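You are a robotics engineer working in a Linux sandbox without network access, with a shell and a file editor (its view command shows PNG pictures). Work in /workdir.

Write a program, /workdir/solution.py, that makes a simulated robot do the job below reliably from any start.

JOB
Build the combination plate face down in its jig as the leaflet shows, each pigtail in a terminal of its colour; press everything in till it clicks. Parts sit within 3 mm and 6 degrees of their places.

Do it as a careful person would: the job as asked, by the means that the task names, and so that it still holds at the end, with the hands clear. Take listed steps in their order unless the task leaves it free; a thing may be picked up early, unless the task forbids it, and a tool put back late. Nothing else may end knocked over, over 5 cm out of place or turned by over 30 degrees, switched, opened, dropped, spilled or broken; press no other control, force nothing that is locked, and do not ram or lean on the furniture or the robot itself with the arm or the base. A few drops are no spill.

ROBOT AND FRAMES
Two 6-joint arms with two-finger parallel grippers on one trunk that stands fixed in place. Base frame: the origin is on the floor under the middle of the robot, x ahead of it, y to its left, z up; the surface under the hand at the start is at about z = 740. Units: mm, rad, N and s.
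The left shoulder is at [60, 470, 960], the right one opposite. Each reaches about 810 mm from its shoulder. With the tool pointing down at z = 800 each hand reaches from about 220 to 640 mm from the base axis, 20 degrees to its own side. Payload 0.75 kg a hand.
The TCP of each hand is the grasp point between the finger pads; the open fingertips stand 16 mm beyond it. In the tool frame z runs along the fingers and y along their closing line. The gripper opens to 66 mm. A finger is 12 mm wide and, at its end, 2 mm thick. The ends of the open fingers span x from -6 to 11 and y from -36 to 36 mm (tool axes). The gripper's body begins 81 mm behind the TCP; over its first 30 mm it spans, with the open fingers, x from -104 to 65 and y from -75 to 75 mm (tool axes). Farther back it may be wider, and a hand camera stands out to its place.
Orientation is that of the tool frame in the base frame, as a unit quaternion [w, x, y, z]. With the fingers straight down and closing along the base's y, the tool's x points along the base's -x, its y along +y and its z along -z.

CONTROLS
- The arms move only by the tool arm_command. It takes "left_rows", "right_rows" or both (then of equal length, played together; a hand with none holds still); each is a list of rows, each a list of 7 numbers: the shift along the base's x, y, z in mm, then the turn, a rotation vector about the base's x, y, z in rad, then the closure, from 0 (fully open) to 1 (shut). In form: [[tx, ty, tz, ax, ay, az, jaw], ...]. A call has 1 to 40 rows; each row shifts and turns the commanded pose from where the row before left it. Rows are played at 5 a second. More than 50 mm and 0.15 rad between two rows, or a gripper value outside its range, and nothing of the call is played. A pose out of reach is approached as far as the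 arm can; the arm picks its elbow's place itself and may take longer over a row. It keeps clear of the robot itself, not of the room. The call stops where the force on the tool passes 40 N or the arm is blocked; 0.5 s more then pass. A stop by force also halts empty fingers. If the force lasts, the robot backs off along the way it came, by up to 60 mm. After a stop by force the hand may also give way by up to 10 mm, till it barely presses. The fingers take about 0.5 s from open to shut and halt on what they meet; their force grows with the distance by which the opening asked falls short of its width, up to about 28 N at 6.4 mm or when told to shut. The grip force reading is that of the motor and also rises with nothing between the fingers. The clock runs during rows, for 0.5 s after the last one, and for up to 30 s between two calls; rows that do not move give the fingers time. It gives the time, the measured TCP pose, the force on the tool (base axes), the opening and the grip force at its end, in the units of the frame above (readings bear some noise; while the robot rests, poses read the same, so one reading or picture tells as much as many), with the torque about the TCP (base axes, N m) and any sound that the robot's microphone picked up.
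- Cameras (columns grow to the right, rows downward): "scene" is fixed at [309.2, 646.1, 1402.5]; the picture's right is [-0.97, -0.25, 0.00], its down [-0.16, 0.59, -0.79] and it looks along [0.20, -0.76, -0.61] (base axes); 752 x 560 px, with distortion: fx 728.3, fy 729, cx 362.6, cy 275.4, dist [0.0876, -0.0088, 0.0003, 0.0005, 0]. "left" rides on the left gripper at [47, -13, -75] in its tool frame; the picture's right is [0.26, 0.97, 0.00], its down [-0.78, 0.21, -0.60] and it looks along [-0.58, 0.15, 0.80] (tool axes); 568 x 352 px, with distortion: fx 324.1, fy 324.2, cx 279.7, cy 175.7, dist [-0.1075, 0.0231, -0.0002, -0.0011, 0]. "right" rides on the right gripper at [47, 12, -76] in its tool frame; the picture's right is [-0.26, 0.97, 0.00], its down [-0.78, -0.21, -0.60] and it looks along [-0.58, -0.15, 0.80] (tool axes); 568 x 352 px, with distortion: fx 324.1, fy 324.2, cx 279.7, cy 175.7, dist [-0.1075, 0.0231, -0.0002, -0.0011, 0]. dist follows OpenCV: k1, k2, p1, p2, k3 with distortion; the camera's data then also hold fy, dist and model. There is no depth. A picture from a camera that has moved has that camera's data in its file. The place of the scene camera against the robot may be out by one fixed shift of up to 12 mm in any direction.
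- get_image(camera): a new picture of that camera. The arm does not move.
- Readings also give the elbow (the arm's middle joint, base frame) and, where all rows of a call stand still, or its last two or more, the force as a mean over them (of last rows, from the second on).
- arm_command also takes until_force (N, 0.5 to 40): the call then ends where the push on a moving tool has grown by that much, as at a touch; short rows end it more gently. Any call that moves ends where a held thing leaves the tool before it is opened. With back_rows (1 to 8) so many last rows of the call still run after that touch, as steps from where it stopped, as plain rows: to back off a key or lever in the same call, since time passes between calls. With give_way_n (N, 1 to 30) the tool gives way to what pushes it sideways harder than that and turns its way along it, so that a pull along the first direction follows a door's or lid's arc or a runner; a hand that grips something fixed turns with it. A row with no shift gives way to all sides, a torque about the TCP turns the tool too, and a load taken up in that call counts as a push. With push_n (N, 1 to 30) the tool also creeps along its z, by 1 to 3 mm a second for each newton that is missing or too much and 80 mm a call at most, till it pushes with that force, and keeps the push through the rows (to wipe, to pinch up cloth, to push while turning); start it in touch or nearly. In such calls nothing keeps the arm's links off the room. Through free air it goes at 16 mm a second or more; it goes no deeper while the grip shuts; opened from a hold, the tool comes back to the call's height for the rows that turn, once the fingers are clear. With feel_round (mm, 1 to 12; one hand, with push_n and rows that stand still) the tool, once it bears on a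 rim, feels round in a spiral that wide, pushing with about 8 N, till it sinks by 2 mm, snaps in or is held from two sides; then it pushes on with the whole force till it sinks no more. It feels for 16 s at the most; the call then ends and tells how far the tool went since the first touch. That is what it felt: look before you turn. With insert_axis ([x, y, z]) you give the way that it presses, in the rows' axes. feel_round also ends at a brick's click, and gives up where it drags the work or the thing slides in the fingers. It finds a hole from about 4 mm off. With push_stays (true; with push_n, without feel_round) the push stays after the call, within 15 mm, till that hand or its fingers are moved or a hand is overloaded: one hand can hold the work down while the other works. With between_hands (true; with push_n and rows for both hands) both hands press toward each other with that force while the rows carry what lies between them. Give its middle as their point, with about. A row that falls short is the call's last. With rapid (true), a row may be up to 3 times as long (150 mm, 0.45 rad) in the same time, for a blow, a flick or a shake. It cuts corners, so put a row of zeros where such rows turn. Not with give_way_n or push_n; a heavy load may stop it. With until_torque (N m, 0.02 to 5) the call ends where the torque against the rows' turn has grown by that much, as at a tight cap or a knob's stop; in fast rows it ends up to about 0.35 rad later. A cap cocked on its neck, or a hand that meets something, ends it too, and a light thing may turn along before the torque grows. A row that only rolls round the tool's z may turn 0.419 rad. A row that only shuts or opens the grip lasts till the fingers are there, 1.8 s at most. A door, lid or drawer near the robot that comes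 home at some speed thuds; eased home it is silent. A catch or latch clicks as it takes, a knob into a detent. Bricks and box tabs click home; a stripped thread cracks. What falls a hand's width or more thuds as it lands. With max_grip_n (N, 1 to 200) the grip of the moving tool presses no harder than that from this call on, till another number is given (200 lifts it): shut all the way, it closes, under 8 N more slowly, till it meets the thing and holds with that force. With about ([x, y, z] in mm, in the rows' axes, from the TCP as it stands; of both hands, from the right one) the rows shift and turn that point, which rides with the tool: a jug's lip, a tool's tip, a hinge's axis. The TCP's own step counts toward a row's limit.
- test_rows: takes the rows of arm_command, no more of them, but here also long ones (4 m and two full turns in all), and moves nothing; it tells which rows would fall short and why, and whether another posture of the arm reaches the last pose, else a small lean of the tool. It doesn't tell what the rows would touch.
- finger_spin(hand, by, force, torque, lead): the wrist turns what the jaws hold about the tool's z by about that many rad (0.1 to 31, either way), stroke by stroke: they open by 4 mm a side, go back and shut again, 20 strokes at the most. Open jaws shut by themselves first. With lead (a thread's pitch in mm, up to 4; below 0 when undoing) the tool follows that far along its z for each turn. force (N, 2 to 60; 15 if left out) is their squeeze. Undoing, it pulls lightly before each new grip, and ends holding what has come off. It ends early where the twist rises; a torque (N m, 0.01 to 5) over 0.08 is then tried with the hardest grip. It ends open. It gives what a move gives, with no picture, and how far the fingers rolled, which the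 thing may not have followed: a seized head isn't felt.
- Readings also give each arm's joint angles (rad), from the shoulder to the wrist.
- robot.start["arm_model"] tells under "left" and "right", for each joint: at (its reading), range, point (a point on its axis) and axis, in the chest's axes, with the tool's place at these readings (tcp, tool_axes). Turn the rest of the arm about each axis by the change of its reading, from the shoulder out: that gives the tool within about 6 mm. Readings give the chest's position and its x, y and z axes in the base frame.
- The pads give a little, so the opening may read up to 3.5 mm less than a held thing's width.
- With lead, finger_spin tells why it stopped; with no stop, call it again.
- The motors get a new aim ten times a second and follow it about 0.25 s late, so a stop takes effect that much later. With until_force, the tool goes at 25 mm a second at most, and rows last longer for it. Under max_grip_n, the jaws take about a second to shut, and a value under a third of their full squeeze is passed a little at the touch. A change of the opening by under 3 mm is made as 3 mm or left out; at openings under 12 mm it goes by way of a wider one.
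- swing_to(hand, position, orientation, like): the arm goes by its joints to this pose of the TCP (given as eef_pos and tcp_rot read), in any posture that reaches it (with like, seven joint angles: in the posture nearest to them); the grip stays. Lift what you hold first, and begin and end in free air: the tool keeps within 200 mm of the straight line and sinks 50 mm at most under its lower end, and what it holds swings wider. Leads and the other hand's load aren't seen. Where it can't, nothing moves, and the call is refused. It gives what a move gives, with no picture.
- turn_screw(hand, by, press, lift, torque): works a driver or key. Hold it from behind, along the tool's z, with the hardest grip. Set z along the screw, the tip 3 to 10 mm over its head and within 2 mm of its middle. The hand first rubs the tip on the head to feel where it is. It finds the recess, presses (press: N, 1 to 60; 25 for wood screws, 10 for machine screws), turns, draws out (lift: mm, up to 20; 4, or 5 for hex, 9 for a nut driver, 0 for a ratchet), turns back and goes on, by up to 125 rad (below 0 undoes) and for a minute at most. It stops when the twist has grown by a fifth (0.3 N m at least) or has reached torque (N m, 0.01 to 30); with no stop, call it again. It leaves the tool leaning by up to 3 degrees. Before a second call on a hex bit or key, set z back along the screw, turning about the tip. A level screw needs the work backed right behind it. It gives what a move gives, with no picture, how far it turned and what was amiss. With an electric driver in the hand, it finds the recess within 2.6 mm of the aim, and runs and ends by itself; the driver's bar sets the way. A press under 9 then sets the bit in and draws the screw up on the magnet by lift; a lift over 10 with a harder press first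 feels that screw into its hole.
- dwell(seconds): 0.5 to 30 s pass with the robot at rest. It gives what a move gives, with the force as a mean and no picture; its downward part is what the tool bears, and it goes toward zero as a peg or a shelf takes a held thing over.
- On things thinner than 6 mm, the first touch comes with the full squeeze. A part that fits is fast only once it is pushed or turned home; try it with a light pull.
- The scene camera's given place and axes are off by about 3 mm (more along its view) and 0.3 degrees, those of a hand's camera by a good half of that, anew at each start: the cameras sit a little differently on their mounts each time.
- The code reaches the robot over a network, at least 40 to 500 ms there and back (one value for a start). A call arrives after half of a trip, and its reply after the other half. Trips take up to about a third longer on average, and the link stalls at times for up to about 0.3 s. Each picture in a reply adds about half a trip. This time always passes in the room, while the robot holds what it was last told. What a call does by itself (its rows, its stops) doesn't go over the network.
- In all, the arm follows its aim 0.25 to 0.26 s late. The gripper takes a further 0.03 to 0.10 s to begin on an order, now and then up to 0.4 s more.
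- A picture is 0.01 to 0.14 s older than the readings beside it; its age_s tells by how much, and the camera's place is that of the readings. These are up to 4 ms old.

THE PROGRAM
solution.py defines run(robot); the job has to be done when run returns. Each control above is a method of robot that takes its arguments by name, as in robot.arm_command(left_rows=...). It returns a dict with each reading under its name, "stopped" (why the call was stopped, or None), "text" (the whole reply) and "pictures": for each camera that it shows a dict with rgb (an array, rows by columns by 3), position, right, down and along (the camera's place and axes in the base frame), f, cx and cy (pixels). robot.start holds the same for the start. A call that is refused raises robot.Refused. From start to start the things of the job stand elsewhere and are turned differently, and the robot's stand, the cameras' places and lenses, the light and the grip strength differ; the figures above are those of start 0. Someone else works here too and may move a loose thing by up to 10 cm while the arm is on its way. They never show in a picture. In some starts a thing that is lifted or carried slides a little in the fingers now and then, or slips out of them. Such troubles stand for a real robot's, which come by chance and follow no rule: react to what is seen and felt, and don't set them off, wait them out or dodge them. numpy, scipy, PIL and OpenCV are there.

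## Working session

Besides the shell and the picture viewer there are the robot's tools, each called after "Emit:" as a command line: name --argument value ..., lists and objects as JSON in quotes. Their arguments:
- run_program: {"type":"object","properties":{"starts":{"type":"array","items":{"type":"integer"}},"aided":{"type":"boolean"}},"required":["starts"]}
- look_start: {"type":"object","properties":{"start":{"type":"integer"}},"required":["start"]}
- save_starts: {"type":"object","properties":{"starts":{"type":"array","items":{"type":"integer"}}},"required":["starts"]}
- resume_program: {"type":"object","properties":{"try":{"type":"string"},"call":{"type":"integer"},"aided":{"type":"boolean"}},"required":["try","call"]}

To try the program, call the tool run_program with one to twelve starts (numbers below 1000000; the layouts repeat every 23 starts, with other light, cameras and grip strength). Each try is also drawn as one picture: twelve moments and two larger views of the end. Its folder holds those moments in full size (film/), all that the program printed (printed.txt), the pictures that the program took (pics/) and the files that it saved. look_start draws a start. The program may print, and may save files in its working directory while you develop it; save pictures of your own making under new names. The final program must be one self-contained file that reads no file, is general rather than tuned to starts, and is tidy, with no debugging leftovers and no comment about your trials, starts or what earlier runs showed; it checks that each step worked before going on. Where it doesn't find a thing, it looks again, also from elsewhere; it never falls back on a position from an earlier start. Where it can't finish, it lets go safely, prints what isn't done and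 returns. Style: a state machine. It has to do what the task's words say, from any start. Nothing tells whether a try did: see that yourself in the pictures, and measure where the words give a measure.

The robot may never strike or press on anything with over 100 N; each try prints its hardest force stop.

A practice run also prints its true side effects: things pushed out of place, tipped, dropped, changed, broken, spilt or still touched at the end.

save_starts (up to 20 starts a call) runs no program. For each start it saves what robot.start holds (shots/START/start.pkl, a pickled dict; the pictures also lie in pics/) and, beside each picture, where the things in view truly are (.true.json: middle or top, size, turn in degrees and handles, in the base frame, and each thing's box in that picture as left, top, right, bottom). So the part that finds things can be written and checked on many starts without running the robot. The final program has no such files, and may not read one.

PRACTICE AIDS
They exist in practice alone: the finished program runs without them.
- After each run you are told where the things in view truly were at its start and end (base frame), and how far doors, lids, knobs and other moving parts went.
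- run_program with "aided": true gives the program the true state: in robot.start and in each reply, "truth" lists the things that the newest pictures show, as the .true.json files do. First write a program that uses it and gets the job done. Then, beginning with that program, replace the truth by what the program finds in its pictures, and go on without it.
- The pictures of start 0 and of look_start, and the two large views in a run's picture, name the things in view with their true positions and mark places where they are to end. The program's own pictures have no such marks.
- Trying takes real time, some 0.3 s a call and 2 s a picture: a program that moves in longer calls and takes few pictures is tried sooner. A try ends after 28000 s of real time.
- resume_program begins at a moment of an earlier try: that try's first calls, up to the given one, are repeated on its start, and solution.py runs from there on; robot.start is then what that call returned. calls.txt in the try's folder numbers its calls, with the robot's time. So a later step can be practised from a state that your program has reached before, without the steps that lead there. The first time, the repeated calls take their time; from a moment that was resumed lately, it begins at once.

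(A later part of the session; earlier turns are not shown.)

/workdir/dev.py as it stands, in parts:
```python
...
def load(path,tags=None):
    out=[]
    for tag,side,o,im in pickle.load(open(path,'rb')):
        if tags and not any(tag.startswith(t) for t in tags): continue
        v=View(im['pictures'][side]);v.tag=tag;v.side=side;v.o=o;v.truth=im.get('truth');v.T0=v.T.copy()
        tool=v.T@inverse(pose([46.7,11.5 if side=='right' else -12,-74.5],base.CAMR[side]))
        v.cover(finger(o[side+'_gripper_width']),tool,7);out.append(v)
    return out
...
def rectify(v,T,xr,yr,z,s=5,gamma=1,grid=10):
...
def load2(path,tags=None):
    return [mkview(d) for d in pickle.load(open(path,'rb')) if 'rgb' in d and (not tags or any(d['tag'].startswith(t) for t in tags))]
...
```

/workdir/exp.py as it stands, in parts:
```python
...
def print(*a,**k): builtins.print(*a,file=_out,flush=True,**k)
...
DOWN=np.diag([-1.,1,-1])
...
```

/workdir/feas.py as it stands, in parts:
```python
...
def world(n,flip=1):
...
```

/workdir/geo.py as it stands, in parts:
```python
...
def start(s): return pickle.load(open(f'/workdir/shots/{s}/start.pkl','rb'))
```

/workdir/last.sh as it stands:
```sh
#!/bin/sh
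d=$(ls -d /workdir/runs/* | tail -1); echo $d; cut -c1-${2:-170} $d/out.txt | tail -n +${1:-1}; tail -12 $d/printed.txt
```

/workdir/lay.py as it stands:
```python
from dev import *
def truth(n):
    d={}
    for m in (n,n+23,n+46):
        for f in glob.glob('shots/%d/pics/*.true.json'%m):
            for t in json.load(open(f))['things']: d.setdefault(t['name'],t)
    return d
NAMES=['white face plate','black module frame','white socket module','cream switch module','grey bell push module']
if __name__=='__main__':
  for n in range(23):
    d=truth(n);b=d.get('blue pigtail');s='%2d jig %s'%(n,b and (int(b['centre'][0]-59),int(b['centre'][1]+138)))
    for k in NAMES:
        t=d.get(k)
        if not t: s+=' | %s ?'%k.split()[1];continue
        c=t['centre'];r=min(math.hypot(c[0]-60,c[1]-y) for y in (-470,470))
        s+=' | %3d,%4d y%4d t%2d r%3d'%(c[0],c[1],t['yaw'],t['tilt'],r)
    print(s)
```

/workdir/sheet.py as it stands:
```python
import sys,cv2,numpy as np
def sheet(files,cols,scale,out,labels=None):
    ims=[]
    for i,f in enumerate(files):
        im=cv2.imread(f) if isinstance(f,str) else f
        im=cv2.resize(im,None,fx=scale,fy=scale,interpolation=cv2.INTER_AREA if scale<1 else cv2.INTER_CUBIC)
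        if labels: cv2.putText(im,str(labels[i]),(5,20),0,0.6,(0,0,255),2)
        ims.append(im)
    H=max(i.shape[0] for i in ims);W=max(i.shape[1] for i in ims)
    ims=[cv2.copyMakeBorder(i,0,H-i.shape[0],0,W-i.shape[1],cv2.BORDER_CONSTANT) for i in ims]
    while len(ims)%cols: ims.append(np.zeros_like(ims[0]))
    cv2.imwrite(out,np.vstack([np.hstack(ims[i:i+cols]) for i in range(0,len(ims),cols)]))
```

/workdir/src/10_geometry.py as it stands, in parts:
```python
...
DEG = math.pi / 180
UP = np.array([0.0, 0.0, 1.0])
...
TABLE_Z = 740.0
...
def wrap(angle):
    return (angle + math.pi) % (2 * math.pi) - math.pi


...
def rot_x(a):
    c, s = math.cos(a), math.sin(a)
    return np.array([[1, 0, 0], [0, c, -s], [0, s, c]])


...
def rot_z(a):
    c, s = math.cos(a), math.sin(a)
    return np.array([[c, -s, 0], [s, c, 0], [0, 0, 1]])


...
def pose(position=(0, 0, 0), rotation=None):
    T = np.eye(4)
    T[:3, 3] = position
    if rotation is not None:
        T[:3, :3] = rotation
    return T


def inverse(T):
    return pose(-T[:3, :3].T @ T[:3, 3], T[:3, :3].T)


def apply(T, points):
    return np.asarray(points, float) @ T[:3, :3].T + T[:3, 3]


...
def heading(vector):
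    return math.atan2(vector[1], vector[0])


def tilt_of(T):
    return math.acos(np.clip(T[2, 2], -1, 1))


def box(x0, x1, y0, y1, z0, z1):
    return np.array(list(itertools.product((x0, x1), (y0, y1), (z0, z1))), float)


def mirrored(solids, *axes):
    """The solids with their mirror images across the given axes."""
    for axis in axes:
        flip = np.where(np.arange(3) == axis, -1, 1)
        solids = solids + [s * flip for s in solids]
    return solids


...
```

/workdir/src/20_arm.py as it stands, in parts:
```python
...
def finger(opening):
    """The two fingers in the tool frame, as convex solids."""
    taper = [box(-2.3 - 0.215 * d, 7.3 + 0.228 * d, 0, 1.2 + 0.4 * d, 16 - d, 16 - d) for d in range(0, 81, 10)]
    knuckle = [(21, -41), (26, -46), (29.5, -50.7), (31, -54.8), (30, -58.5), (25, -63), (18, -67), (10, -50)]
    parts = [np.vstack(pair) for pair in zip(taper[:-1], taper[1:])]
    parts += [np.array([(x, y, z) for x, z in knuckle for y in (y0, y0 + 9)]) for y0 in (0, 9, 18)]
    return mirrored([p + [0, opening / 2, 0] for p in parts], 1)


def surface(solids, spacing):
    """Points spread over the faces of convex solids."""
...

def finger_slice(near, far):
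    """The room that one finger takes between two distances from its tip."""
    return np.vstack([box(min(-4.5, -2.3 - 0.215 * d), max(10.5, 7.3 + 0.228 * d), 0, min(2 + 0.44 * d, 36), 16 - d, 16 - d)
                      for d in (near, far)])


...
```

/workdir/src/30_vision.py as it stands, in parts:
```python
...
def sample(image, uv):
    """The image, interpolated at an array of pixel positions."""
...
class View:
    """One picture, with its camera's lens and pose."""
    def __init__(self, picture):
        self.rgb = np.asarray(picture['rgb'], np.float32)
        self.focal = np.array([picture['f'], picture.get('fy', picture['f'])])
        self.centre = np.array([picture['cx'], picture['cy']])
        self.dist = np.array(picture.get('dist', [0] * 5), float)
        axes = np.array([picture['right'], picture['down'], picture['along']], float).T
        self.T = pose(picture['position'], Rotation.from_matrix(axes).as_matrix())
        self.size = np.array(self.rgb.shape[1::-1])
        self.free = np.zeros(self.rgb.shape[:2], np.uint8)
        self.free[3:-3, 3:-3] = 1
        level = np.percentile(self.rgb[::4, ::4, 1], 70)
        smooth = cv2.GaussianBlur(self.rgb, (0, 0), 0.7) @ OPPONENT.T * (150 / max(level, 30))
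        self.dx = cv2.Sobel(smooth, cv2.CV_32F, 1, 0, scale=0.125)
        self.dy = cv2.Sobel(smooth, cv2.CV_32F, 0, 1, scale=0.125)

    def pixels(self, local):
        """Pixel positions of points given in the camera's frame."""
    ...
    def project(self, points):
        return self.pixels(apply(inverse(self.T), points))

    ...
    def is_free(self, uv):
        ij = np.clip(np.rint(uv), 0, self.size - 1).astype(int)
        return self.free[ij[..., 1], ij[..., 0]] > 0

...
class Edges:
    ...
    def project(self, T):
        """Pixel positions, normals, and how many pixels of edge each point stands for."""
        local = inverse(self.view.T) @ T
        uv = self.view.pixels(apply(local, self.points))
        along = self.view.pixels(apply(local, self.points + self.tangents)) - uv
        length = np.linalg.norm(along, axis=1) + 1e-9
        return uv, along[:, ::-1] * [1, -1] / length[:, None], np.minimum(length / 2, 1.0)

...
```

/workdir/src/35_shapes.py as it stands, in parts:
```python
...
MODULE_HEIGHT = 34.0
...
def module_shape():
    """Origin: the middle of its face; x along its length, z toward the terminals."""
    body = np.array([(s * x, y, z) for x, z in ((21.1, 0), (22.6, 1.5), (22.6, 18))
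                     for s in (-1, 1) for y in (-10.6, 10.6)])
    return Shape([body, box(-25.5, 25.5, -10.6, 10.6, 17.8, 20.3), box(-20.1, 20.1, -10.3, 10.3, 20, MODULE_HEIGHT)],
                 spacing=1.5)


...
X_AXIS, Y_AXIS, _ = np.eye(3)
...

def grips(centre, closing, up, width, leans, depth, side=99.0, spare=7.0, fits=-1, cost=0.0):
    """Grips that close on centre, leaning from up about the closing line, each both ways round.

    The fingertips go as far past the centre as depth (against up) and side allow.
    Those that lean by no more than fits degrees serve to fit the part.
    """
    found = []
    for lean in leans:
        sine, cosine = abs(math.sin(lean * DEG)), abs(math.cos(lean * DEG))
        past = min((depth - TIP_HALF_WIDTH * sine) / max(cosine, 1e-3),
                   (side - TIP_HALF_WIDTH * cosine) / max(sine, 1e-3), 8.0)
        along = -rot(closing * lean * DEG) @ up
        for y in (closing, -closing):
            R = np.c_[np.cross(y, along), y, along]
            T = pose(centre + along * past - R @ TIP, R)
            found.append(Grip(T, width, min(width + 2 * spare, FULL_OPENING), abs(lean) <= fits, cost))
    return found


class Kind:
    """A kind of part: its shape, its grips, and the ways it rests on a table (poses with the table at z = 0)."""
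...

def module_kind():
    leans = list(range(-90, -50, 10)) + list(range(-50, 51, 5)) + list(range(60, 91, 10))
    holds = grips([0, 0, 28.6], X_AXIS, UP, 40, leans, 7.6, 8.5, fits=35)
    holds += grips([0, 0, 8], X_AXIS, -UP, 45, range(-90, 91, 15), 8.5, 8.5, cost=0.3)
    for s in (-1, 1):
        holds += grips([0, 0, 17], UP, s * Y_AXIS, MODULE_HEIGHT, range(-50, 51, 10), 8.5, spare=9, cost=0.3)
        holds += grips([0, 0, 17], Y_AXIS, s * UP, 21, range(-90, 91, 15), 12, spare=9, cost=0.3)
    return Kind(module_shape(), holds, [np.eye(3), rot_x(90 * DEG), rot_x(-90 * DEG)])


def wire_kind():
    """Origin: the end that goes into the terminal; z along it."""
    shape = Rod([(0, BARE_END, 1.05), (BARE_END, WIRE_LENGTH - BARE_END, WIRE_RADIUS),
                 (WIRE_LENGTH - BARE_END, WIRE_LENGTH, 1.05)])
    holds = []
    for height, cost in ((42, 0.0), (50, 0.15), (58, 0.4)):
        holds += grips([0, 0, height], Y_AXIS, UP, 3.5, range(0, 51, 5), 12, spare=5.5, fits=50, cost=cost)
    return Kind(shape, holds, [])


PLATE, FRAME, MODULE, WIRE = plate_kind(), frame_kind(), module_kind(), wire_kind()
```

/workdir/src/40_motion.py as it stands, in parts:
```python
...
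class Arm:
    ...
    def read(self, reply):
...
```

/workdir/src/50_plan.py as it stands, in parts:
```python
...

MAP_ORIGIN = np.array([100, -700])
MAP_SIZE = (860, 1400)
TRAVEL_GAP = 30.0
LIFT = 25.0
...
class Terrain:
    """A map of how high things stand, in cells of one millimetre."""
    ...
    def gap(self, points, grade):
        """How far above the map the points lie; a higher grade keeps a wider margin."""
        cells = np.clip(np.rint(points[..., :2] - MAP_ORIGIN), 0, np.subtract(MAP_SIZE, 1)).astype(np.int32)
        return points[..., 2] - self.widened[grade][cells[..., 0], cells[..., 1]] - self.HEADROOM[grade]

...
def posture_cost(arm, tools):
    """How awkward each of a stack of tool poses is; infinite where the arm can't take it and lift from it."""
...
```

Emit:
resume_program --try "015_start0" --call 88

```text
start 0: the program ran to its end; ended at 187 s after 38 calls; force stops 0; side effects: none; picture: runs/032_start0/film.png
truly, at the start (base frame, mm): white face plate middle [313.0, -52.0, 744.0], turned 64.0 degrees; black module frame middle [558.0, 168.0, 761.0], turned -129.0 degrees; white socket module middle [311.0, -208.0, 751.0], turned 84.0 degrees; cream switch module middle [624.0, -107.0, 751.0], turned 88.0 degrees; grey bell push module middle [628.0, -34.0, 751.0], turned 68.0 degrees; blue pigtail middle [548.0, -168.0, 788.0], turned -90.0 degrees; green pigtail middle [549.0, -200.0, 788.0], turned -90.0 degrees; red pigtail middle [511.0, -167.0, 788.0], turned -90.0 degrees; black pigtail middle [548.0, -232.0, 788.0], turned -90.0 degrees; brown pigtail middle [511.0, -198.0, 788.0], turned -90.0 degrees; yellow pigtail middle [547.0, -264.0, 788.0], turned -90.0 degrees; white pigtail middle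 [512.0, -232.0, 788.0], turned -90.0 degrees; third blue terminal lever middle [443.0, -364.0, 776.0], turned to 60.0 degrees (shut 0.0, open 60.0); third orange terminal lever middle [460.0, -356.0, 776.0], turned to 60.0 degrees (shut 0.0, open 60.0); second blue terminal lever middle [452.0, -382.0, 776.0], turned to 60.0 degrees (shut 0.0, open 60.0); second orange terminal lever middle [469.0, -374.0, 776.0], turned to 60.0 degrees (shut 0.0, open 60.0)
truly, at the end (base frame, mm): white face plate middle [313.0, -52.0, 744.0], turned 64.0 degrees; black module frame middle [558.0, 168.0, 761.0], turned -129.0 degrees; white socket module middle [311.0, -208.0, 751.0], turned 84.0 degrees; cream switch module middle [624.0, -107.0, 751.0], turned 88.0 degrees; grey bell push module middle [628.0, -34.0, 751.0], turned 68.0 degrees; blue pigtail middle [548.0, -168.0, 788.0], turned -90.0 degrees; green pigtail middle [549.0, -200.0, 788.0], turned -90.0 degrees; red pigtail middle [511.0, -167.0, 788.0], turned -90.0 degrees; black pigtail middle [548.0, -232.0, 788.0], turned -90.0 degrees; brown pigtail middle [511.0, -198.0, 788.0], turned -90.0 degrees; yellow pigtail middle [547.0, -264.0, 788.0], turned -90.0 degrees; white pigtail middle [512.0, -232.0, 788.0], turned -90.0 degrees; third orange terminal lever middle [460.0, -356.0, 776.0], turned to 60.0 degrees (shut 0.0, open 60.0); third blue terminal lever middle [443.0, -364.0, 776.0], turned to 60.0 degrees (shut 0.0, open 60.0); second orange terminal lever middle [469.0, -374.0, 776.0], turned to 60.0 degrees (shut 0.0, open 60.0); second blue terminal lever middle [452.0, -382.0, 776.0], turned to 60.0 degrees (shut 0.0, open 60.0)
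truly, parts that move: third blue terminal lever turns from 0 (shut) to 60 (open) degrees: 60 at the start, 60 to 60 on the way, 60 at the end; third orange terminal lever turns from 0 (shut) to 60 (open) degrees: 60 at the start, 60 to 60 on the way, 60 at the end; second blue terminal lever turns from 0 (shut) to 60 (open) degrees: 60 at the start, 60 to 60 on the way, 60 at the end; second orange terminal lever turns from 0 (shut) to 60 (open) degrees: 60 at the start, 60 to 60 on the way, 60 at the end; first orange terminal lever turns from 0 (shut) to 60 (open) degrees: 60 at the start, 60 to 60 on the way, 60 at the end; first blue terminal lever turns from 0 (shut) to 60 (open) degrees: 60 at the start, 60 to 60 on the way, 60 at the end
```

```bash
cd /workdir && ./last.sh; cat > h1.py <<'E'
from dev import *
V=load2('runs/032_start0/log.pkl',['hand'])
eyes=[apply(inverse(v.d['R']),v.T[:3,3]) for v in V];print([(round(heading(e)/DEG),round(e[2]),round(np.hypot(*e[:2]))) for e in eyes])
ims=[]
for want,R in ((90,rot_x(math.pi/2)),(0,rot_z(math.pi/2)@rot_x(math.pi/2))):
    k=min(range(len(V)//2+1),key=lambda k:abs(wrap(heading(eyes[k])-want*DEG)))
    ims.append(rectify(V[k],V[k].d['R']@pose(rotation=R@rot_z(math.pi)),(-90,120) if want else (-90,90),(-25,150),0,4,0.45))
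cv2.imwrite('v/h.png',np.hstack(ims))
E
python3 h1.py
```

```text
/workdir/runs/032_start0
1.531980824854861 [ 0.94 -0.29 -0.15] [ 235.76  -51.54 1027.42]
[(-90, -149, 260), (-45, -146, 261), (0, -147, 260), (45, -147, 259), (90, -146, 261), (135, -148, 259), (180, -147, 260), (-135, -148, 260), (-135, -147, 260), (-180, -147, 259), (135, -146, 259), (90, -147, 260), (45, -148, 259), (0, -146, 260), (-44, -147, 260), (-90, -146, 259)]
```

View /workdir/v/h.png

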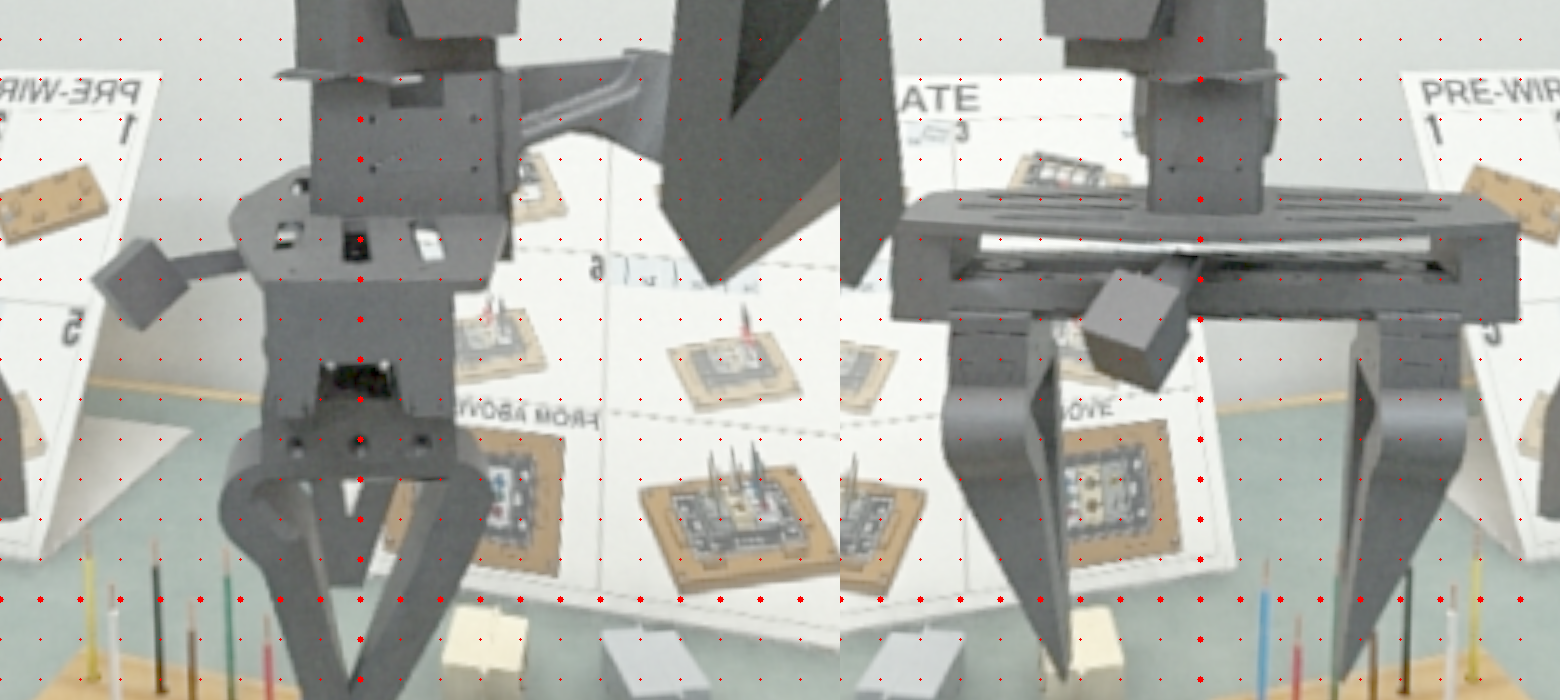

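```bash
cd /workdir && python3 - <<'E'
s=open('src/20_arm.py').read()
a=s.index("def finger_slice(")
s=s[:a]+'''def prism(outline, y0, y1):
    """A solid with this outline in x and z."""
    return np.array([(x, y, z) for x, z in outline for y in (y0, y1)], float)


def finger_slice(near, far):
    """The room that one finger takes between two distances from its tip."""
    return np.vstack([box(-np.clip(2.3 + 0.37 * d, 4.5, 27), max(10.5, 7.3 + 0.228 * d), 0, min(2 + 0.44 * d, 27),
                          16 - d, 16 - d) for d in (near, far)])


TIP = np.array([3.0, 0.0, 16.0])
TIP_HALF_WIDTH = 7.5
FINGERTIP = [finger_slice(0, 14), finger_slice(14, 30)]
FINGER_BACK = [finger_slice(30, 56),
               prism([(-24, -40), (21, -40), (30, -53), (30, -58), (18, -75), (-18, -75), (-27, -55)], 0, 27)]
HAND_BODY = [box(-18, 18, -74, 74, -100, -75), box(-40, 34, -36, 36, -235, -95),
             prism([(-104, -93), (-62, -112), (-40, -112), (-40, -134), (-75, -140), (-113, -117)], -22, 22),
             prism([(30, -84), (52, -70), (64, -82), (53, -94), (30, -94)], -24, 24)]
HAND_POINTS = [surface(FINGERTIP, 3), surface(FINGER_BACK, 6), surface(HAND_BODY, 8)]


def hand_solids(opening):
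    return HAND_BODY + mirrored([solid + [0, opening / 2, 0] for solid in FINGERTIP + FINGER_BACK], 1)


def hand_points(opening):
    """Points on the fingertips, and on the rest of a hand with this opening."""
    tips, backs = (np.vstack(mirrored([points + [0, opening / 2, 0]], 1)) for points in HAND_POINTS[:2])
    return tips, np.vstack([backs, HAND_POINTS[2]])
'''
s=s.replace("parts += [np.array([(x, y, z) for x, z in knuckle for y in (y0, y0 + 9)]) for y0 in (0, 9, 18)]","parts += [prism(knuckle, y, y + 9) for y in (0, 9, 18)]")
open('src/20_arm.py','w').write(s)
E
cat > h1.py <<'E'
from dev import *
print([len(p) for p in hand_points(66)])
V=load2('runs/032_start0/log.pkl',['hand'])
ims=[]
for v in (V[0],V[7],V[10]):
    im=cv2.resize((255*(v.rgb[:,:,::-1]/255)**0.5).astype(np.uint8),None,fx=2.2,fy=2.2)
    for s in hand_solids(v.d['op']):
        uv=(v.project(apply(v.d['R'],s))+.5)*2.2
        cv2.polylines(im,[cv2.convexHull(uv.astype(np.int32))],True,(0,0,255),1)
    c=v.project(apply(v.d['R'],[0,0,-60]))*2.2;x=int(c[0]);y=int(c[1])
    im=cv2.copyMakeBorder(im,300,300,300,300,0)[y+300-250:y+300+250,x+300-290:x+300+290];ims.append(im[::-1,::-1])
cv2.imwrite('v/h.png',np.hstack(ims))
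E
python3 h1.py
```

```text
[572, 1906]
```

View /workdir/v/h.png

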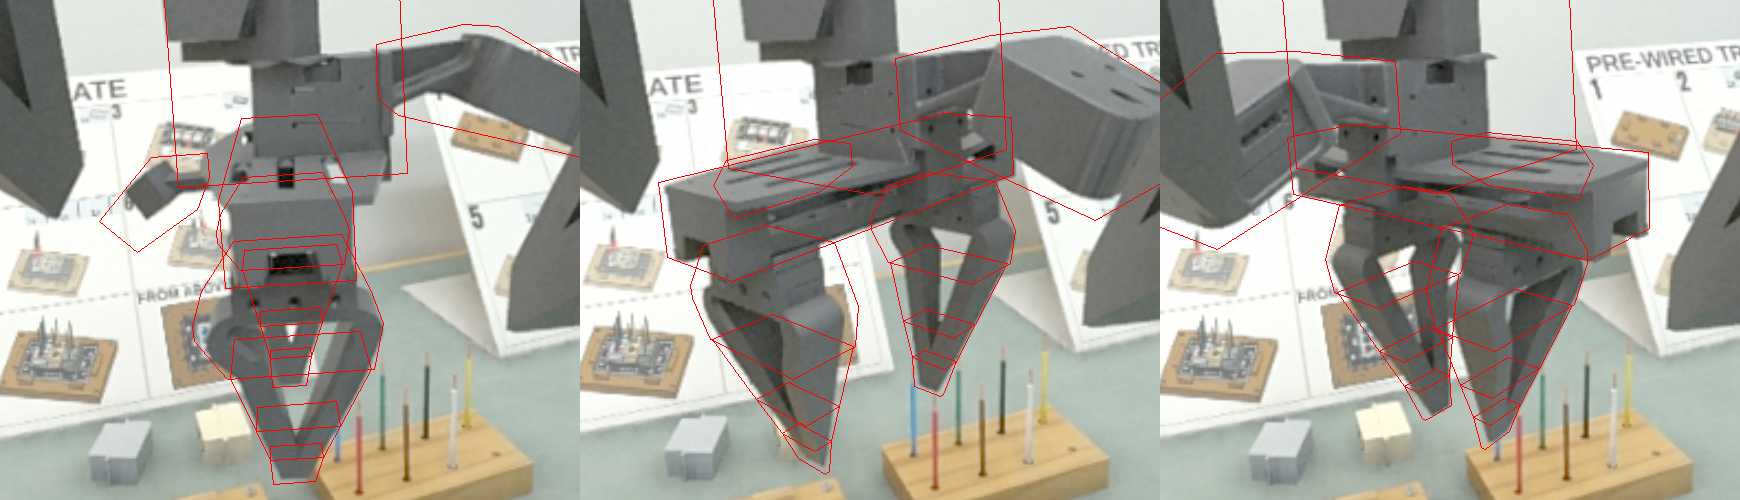

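```bash
cd /workdir && python3 - <<'E'
s=open('src/35_shapes.py').read()
s=s.replace("def grips(centre, closing, up, width, leans, depth, side=99.0, spare=7.0, fits=-1, cost=0.0):","def grips(centre, closing, up, width, leans, depth, side=99.0, spare=7.0, fits=-1, cost=0.0, most=8.0):")
s=s.replace("/ max(sine, 1e-3), 8.0)","/ max(sine, 1e-3), most)")
a=s.index("def module_kind");b=s.index("def wire_kind")
s=s[:a]+'''def module_kind():
    holds = grips([0, 0, 28.6], X_AXIS, UP, 40, range(-90, 91, 5), 7.6, 8.5, fits=35)
    holds += grips([0, 0, 8], X_AXIS, -UP, 45, range(-90, 91, 10), 8.5, 8.5, cost=0.3)
    for s in (-1, 1):
        flat, leans = s * Y_AXIS, range(-50, 51, 5)
        holds += grips([0, 0, 17], UP, flat, MODULE_HEIGHT, leans, 8.5, spare=9, cost=0.3)
        holds += grips([0, 0, 17], Y_AXIS, s * UP, 21, range(-90, 91, 15), 12, spare=9, cost=0.3)
        for x in (-10, 0, 10):
            holds += grips([x, s * 3, 17], UP, flat, MODULE_HEIGHT, leans, 8.5, spare=10, cost=1.5, most=0)
        holds += grips([0, s * 3, 28.6], X_AXIS, flat, 40, range(0, -s * 51, -s * 5), 8.5, spare=10, cost=1.5, most=0)
        holds += grips([0, s * 3, 9], X_AXIS, flat, 45, range(0, s * 51, s * 5), 8.5, spare=10, cost=1.5, most=0)
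    return Kind(module_shape(), holds, [np.eye(3), rot_x(90 * DEG), rot_x(-90 * DEG)])


'''+s[b:]
open('src/35_shapes.py','w').write(s)
E
cat > feas2.py <<'E'
from feas import *
print(len(MODULE.grips))
g=[g for g in MODULE.grips if g.cost==1.5 and g.width==40];print([(x.T[1,3].round(),x.T[2,3].round()) for x in g[::8]])
def scan(T,ter):
    res=[]
    c=apply(T,MODULE.centre)
    for a in (0,-10,10,-20,20,-30,30):
        S=pose(c)@pose(rotation=rot_z(a*DEG))@pose(-c)@T
        tools=S@np.array([g.T for g in MODULE.grips]);best=(-99,)
        for arm in arms:
            for k in np.nonzero(np.isfinite(posture_cost(arm,tools)))[0]:
                g=MODULE.grips[k];gaps=[ter.gap(apply(tools[k],p),i).min() for i,p in enumerate(hand_points(g.opening))]
                if min(gaps)>best[0]: best=(min(gaps),g.width,round(tilt_of(tools[k]@pose(rotation=DOWN))/DEG))
        res.append('%3d/%d/%2d'%best if len(best)>1 else '    -    ')
    return ' '.join(res)
for n in range(23):
    for flip in (1,):
        g,th,M,J=world(n,flip)
        for i,T in enumerate(M):
            c=apply(T,MODULE.centre);r=min(math.hypot(c[0]-60,c[1]-y) for y in (-470,470))
            if r>600: print('%2d %2d'%(n,flip),i,'r%d'%r,scan(T,Terrain(g,th+[(MODULE.shape,U) for j,U in enumerate(M) if j!=i])))
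E
python3 feas2.py
```

```text
588
[(np.float64(-19.0), np.float64(26.0)), (np.float64(-17.0), np.float64(20.0)), (np.float64(-13.0), np.float64(16.0)), (np.float64(19.0), np.float64(30.0)), (np.float64(19.0), np.float64(25.0)), (np.float64(16.0), np.float64(19.0))]
 0  1 1 r670   9/34/30   0/34/45  10/34/25   8/40/40  10/34/25   9/40/35   9/34/30
 0  1 2 r716     -      -5/45/50     -      -5/45/50     -       0/40/50     -    
 1  1 0 r715  -5/34/45   7/34/40 -48/34/45  -4/34/45     -       1/34/45     -    
 1  1 2 r631  11/34/15  -5/34/15  10/34/15   2/34/15 -16/34/15  12/34/10   0/40/25
 2  1 1 r657  -6/34/20   8/34/15 -11/34/25  -5/34/20 -36/34/30  11/34/15 -34/40/35
 3  1 2 r688   1/45/50   8/40/45     -       9/40/35   8/34/40   9/40/35   9/34/30
 4  1 0 r681  10/34/25  10/34/25  10/34/25  10/34/25   9/34/30   9/34/30   9/34/35
 5  1 0 r643 -23/34/20 -19/34/15 -32/34/20 -16/34/15 -34/34/20 -15/34/20 -32/40/30
 5  1 2 r716  -3/34/40   5/34/40 -33/34/45   6/34/40     -       1/34/45     -    
10  1 0 r605  12/34/ 5  12/34/ 5  12/34/ 5  12/34/ 5  12/34/ 5  12/34/ 5  12/34/ 5
12  1 1 r685  -5/34/30  -5/34/30 -16/34/25 -13/34/35   0/34/25 -49/34/45  -5/34/30
13  1 2 r724   8/34/40   8/34/45   1/34/45   8/34/45     -         -         -    
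14  1 0 r670   9/34/30  10/34/25   9/34/30  10/34/25   8/34/40  10/34/25   8/45/40
15  1 0 r713     -         -         -     -60/45/50 -27/34/50 -17/45/40  -4/34/45
20  1 0 r651  -4/45/20  -4/45/20 -23/45/20   7/45/20 -35/45/25   4/45/25 -28/40/20
21  1 0 r714   6/34/50   8/34/40     -       8/34/40     -       8/34/40     -    
21  1 1 r601  13/45/ 0  13/45/ 0  13/45/ 0  13/34/ 0  12/40/10  13/34/ 0  12/40/10
```

```bash
cd /workdir && sed -i 's/range(0, -s \* 51, -s \* 5)/range(0, s * 51, s * 5)/; s/45, range(0, s \* 51, s \* 5)/45, range(0, -s * 51, -s * 5)/' src/35_shapes.py && cat > feas2.py <<'E'
from feas import *
import dev
g=[g for g in MODULE.grips if g.cost==1.5 and g.width==40];print([(x.T[1,3].round(),x.T[2,3].round()) for x in g[::8]])
def scan(T,ter):
    res=[]
    c=apply(T,MODULE.centre)
    for a in range(-45,46,5):
        S=pose(c)@pose(rotation=rot_z(a*DEG))@pose(-c)@T
        tools=S@np.array([g.T for g in MODULE.grips]);best=(-99,)
        for arm in arms:
            for k in np.nonzero(np.isfinite(posture_cost(arm,tools)))[0]:
                g=MODULE.grips[k];gaps=[ter.gap(apply(tools[k],p),i).min() for o in (g.width,g.opening if abs(a)<=20 else 66) for i,p in enumerate(hand_points(o))]
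                if min(gaps)>best[0]: best=(min(gaps),g.width,round(tilt_of(tools[k]@pose(rotation=DOWN))/DEG))
        res.append('%3d'%best[0] if len(best)>1 else '  -')
    return ' '.join(res)
for R in (599,603):
  dev.REACH=R
  for n,i in ((0,2),(1,0),(2,1),(5,0),(5,2),(12,1),(15,0),(20,0)):
    for flip in (1,-1):
        g,th,M,J=world(n,flip);T=M[i]
        print('%2d %2d'%(n,flip),i,scan(T,Terrain(g,th+[(MODULE.shape,U) for j,U in enumerate(M) if j!=i])))
E
python3 feas2.py
```

```text
[(np.float64(-19.0), np.float64(26.0)), (np.float64(-19.0), np.float64(31.0)), (np.float64(-17.0), np.float64(37.0)), (np.float64(19.0), np.float64(33.0)), (np.float64(16.0), np.float64(38.0)), (np.float64(12.0), np.float64(42.0))]
 0  1 2   5   5   5   5   5   5   5   3   1   -   -   -   -   -   -   -  -8   1   5
 0 -1 2   5   5   5   5   5   5   5   2   0   -   -   -   -   -   -   -  -8   1   5
 1  1 0   -   - -28   1 -15  -4   6   7   4  -5 -40 -48 -49   -   -   -   -   -   -
 1 -1 0   -   - -28   1 -15  -4   6   7   4  -5 -40 -48 -49   -   -   -   -   -   -
 2  1 1   4  11  11  11  -2  -5 -10  -4  -6  -6 -15 -11 -27 -36 -40 -29 -32 -27 -20
 2 -1 1   4  11  11  11  -2  -5 -10  -4  -6  -6 -15 -11 -27 -36 -44 -32 -32 -23 -21
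 5  1 0 -19  11  11  -4 -20 -18 -19 -19 -23 -23 -29 -32 -38 -35 -43 -42 -29 -29 -29
 5 -1 0 -19  11  11  -4 -20 -18 -19 -19 -23 -23 -29 -32 -38 -35 -43 -39 -37 -29 -26
 5  1 2   -   -  -8   1   8   6   7   5   4  -3 -19 -33 -49   -   -   -   -   -   -
 5 -1 2   -   -  -8   1   8   6   7   5   4  -3 -19 -33 -49   -   -   -   -   -   -
12  1 1  -2 -43   - -49 -27 -13  -1  -5  -4  -5 -17 -16 -15   0   3  -5  -8 -29  -2
12 -1 1  -8 -46   - -49 -27 -13  -1  -5  -4  -5 -17 -16 -15   0   3  -5  -8 -29  -2
15  1 0 -20 -32 -32 -17 -34 -46 -55   -   -   -   -   -   - -27 -40  -4   6   6 -16
15 -1 0 -16 -24 -24 -40 -40 -49 -59   -   -   -   -   -   - -27 -40  -4   6   6 -16
20  1 0 -27 -23 -21  11  11 -16 -16 -19 -19 -19 -26 -35 -37 -35 -37 -33 -29 -32  -7
20 -1 0 -27 -23 -11  -6  11  -4 -18 -16 -18 -19 -19 -34 -39 -39 -42 -34 -32 -32  -7
 0  1 2   5   5   5   5   5   5   5   3   1   -   -   -   -   -   -   -  -8   1   5
 0 -1 2   5   5   5   5   5   5   5   2   0   -   -   -   -   -   -   -  -8   1   5
 1  1 0   -   - -28   1 -15  -4   6   7   4  -5 -40 -48 -49   -   -   -   -   -   -
 1 -1 0   -   - -28   1 -15  -4   6   7   4  -5 -40 -48 -49   -   -   -   -   -   -
 2  1 1   4  11  11  11  -2  -5 -10  -4  -6  -6 -15 -11 -27 -36 -40 -29 -32 -27 -20
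 2 -1 1   4  11  11  11  -2  -5 -10  -4  -6  -6 -15 -11 -27 -36 -44 -32 -32 -23 -21
 5  1 0 -19  11  11  -4 -20 -18 -19 -19 -23 -23 -29 -32 -38 -35 -43 -42 -29 -29 -29
 5 -1 0 -19  11  11  -4 -20 -18 -19 -19 -23 -23 -29 -32 -38 -35 -43 -39 -37 -29 -26
 5  1 2   -   -  -8   1   8   6   7   5   4  -3 -19 -33 -49   -   -   -   -   -   -
 5 -1 2   -   -  -8   1   8   6   7   5   4  -3 -19 -33 -49   -   -   -   -   -   -
12  1 1  -2 -43   - -49 -27 -13  -1  -5  -4  -5 -17 -16 -15   0   3  -5  -8 -29  -2
12 -1 1  -8 -46   - -49 -27 -13  -1  -5  -4  -5 -17 -16 -15   0   3  -5  -8 -29  -2
15  1 0 -20 -32 -32 -17 -34 -46 -55   -   -   -   -   -   - -27 -40  -4   6   6 -16
15 -1 0 -16 -24 -24 -40 -40 -49 -59   -   -   -   -   -   - -27 -40  -4   6   6 -16
20  1 0 -27 -23 -21  11  11 -16 -16 -19 -19 -19 -26 -35 -37 -35 -37 -33 -29 -32  -7
20 -1 0 -27 -23 -11  -6  11  -4 -18 -16 -18 -19 -19 -34 -39 -39 -42 -34 -32 -32  -7
```

```bash
cd /workdir
cat > src/32_colours.py <<'E'


# ---------------------------------------------------------------------------
# Colours, and maps of the table made from them.
# ---------------------------------------------------------------------------

CELL = 2
MAP_ORIGIN = np.array([100, -700])
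MAP_SIZE = (860, 1400)
GRID = np.moveaxis(np.mgrid[:MAP_SIZE[0]:CELL, :MAP_SIZE[1]:CELL], 0, -1) + MAP_ORIGIN
WORK_AREA = (np.abs(GRID[..., 0] - 470) < 260) & (np.abs(GRID[..., 1]) < 500)
TABLE, WOOD, DARK, PALE = range(4)


def tones(rgb):
    """Brightness, redness and blueness, as logarithms."""
    r, g, b = np.moveaxis(np.log(np.asarray(rgb) + 4), -1, 0)
    return np.stack([g, r - g, b - g], -1)


def from_above(view, image, z, region=np.s_[:, :]):
    """An image of this view laid on the map at a level, and where the view sees that level."""
    cells = GRID[region]
    local = apply(inverse(view.T), np.concatenate([cells, np.full(cells.shape[:2] + (1,), z)], -1))
    uv = view.pixels(local)
    return sample(image, uv), view.is_free(uv) & (local[..., 2] > 0.5 * np.linalg.norm(local, axis=-1))


def table_tone(view):
    """The tone of the table in this view: that of its commonest greenish hue."""
    values, seen = from_above(view, tones(view.soft), TABLE_Z)
    values = values[seen & WORK_AREA & (values[..., 1] < 0) & (values[..., 0] > 3.6)]
    if len(values) < 100:
        return np.array([5.0, -0.15, -0.07])
    centre = np.median(values, 0)
    for _ in range(5):
        near = np.linalg.norm(values[:, 1:] - centre[1:], axis=1)
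        centre = np.median(values[near <= np.percentile(near, 40)], 0)
    return centre


def surfaces(view):
    """For each pixel, how much it looks like the table, wood, something dark or something pale."""
    light, red, blue = np.moveaxis(tones(view.soft) - table_tone(view), -1, 0)
    dark = light < -0.85
    wood = (red > 0.25) & (red - blue > 0.55) & (red < 1.2) & (light > -1.6)
    table = (np.hypot(red, blue) < 0.09) & ~dark & (light < 0.45)
    return np.stack([table, wood, dark & ~wood, ~(table | wood | dark)], -1).astype(np.float32)


def rectangles(layers, yaw):
    """A kernel on the map's grid from nested rectangles (half width, half length, weight), outermost first."""
    radius = math.ceil(math.hypot(*layers[0][:2]) / CELL)
    offsets = np.moveaxis(np.mgrid[-radius:radius + 1, -radius:radius + 1], 0, -1) * CELL @ rot_z(yaw)[:2, :2]
    ring = sum((np.abs(offsets) <= layer[:2]).all(-1).astype(int) for layer in layers)
    return sum((ring == k + 1) * layer[2] / (ring == k + 1).sum() for k, layer in enumerate(layers)).astype(np.float32)


def best_places(evidence, layers, yaws, count, apart=40):
    """Where nested rectangles match a map best: (score, pose on the table), best first."""
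    scores = np.array([cv2.filter2D(evidence, -1, rectangles(layers, yaw), borderType=cv2.BORDER_CONSTANT)
                       for yaw in yaws])
    best, places = np.where(WORK_AREA, scores.max(0), -np.inf), []
    for _ in range(count):
        i, j = np.unravel_index(np.argmax(best), best.shape)
        places.append((best[i, j], pose([*GRID[i, j], TABLE_Z], rot_z(yaws[np.argmax(scores[:, i, j])]))))
        best[np.linalg.norm(GRID - GRID[i, j], axis=-1) < apart] = -np.inf
    return places
E
python3 - <<'E'
s=open('/workdir/src/30_vision.py').read()
s=s.replace("        smooth = cv2.GaussianBlur(self.rgb, (0, 0), 0.7) @","        self.soft = cv2.GaussianBlur(self.rgb, (0, 0), 1.0)\n        smooth = cv2.GaussianBlur(self.rgb, (0, 0), 0.7) @")
open('/workdir/src/30_vision.py','w').write(s)
s=open('/workdir/src/50_plan.py').read()
s=s.replace("MAP_ORIGIN = np.array([100, -700])\nMAP_SIZE = (860, 1400)\n","")
open('/workdir/src/50_plan.py','w').write(s)
E
cat > c1.py <<'E'
from dev import *
ims=[]
PAL=np.array([[90,160,90],[40,130,230],[0,0,0],[255,255,255]],np.float32)
for n in (1,3,7,10,12,16,19,22):
    st=pickle.load(open('shots/%d/start.pkl'%n,'rb'))
    for c in ('left','right'):
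        v=View(st['pictures'][c]);print(n,c,table_tone(v),end='; ')
        if c=='right': ims.append(cv2.resize(np.vstack([v.rgb[:,:,::-1],surfaces(v)@PAL]).astype(np.uint8),None,fx=.7,fy=.7,interpolation=cv2.INTER_AREA))
cv2.imwrite('v/h.png',np.vstack([np.hstack(ims[:4]),np.hstack(ims[4:])]))
E
python3 c1.py
```

```text
1 left [ 5.04 -0.19 -0.07]; 1 right [ 5.   -0.17 -0.09]; 3 left [ 5.   -0.18 -0.02]; 3 right [ 4.9  -0.19  0.  ]; 7 left [ 5.05 -0.15 -0.05]; 7 right [ 4.84 -0.2  -0.03]; 10 left [ 5.04 -0.14 -0.11]; 10 right [ 4.85 -0.15 -0.1 ]; 12 left [ 4.98 -0.1  -0.12]; 12 right [ 4.66 -0.14 -0.09]; 16 left [ 4.9  -0.22 -0.02]; 16 right [ 4.9  -0.13 -0.06]; 19 left [ 5.01 -0.14 -0.06]; 19 right [ 4.96 -0.14 -0.08]; 22 left [ 4.88 -0.14 -0.1 ]; 22 right [ 4.76 -0.08 -0.1 ]; 
```

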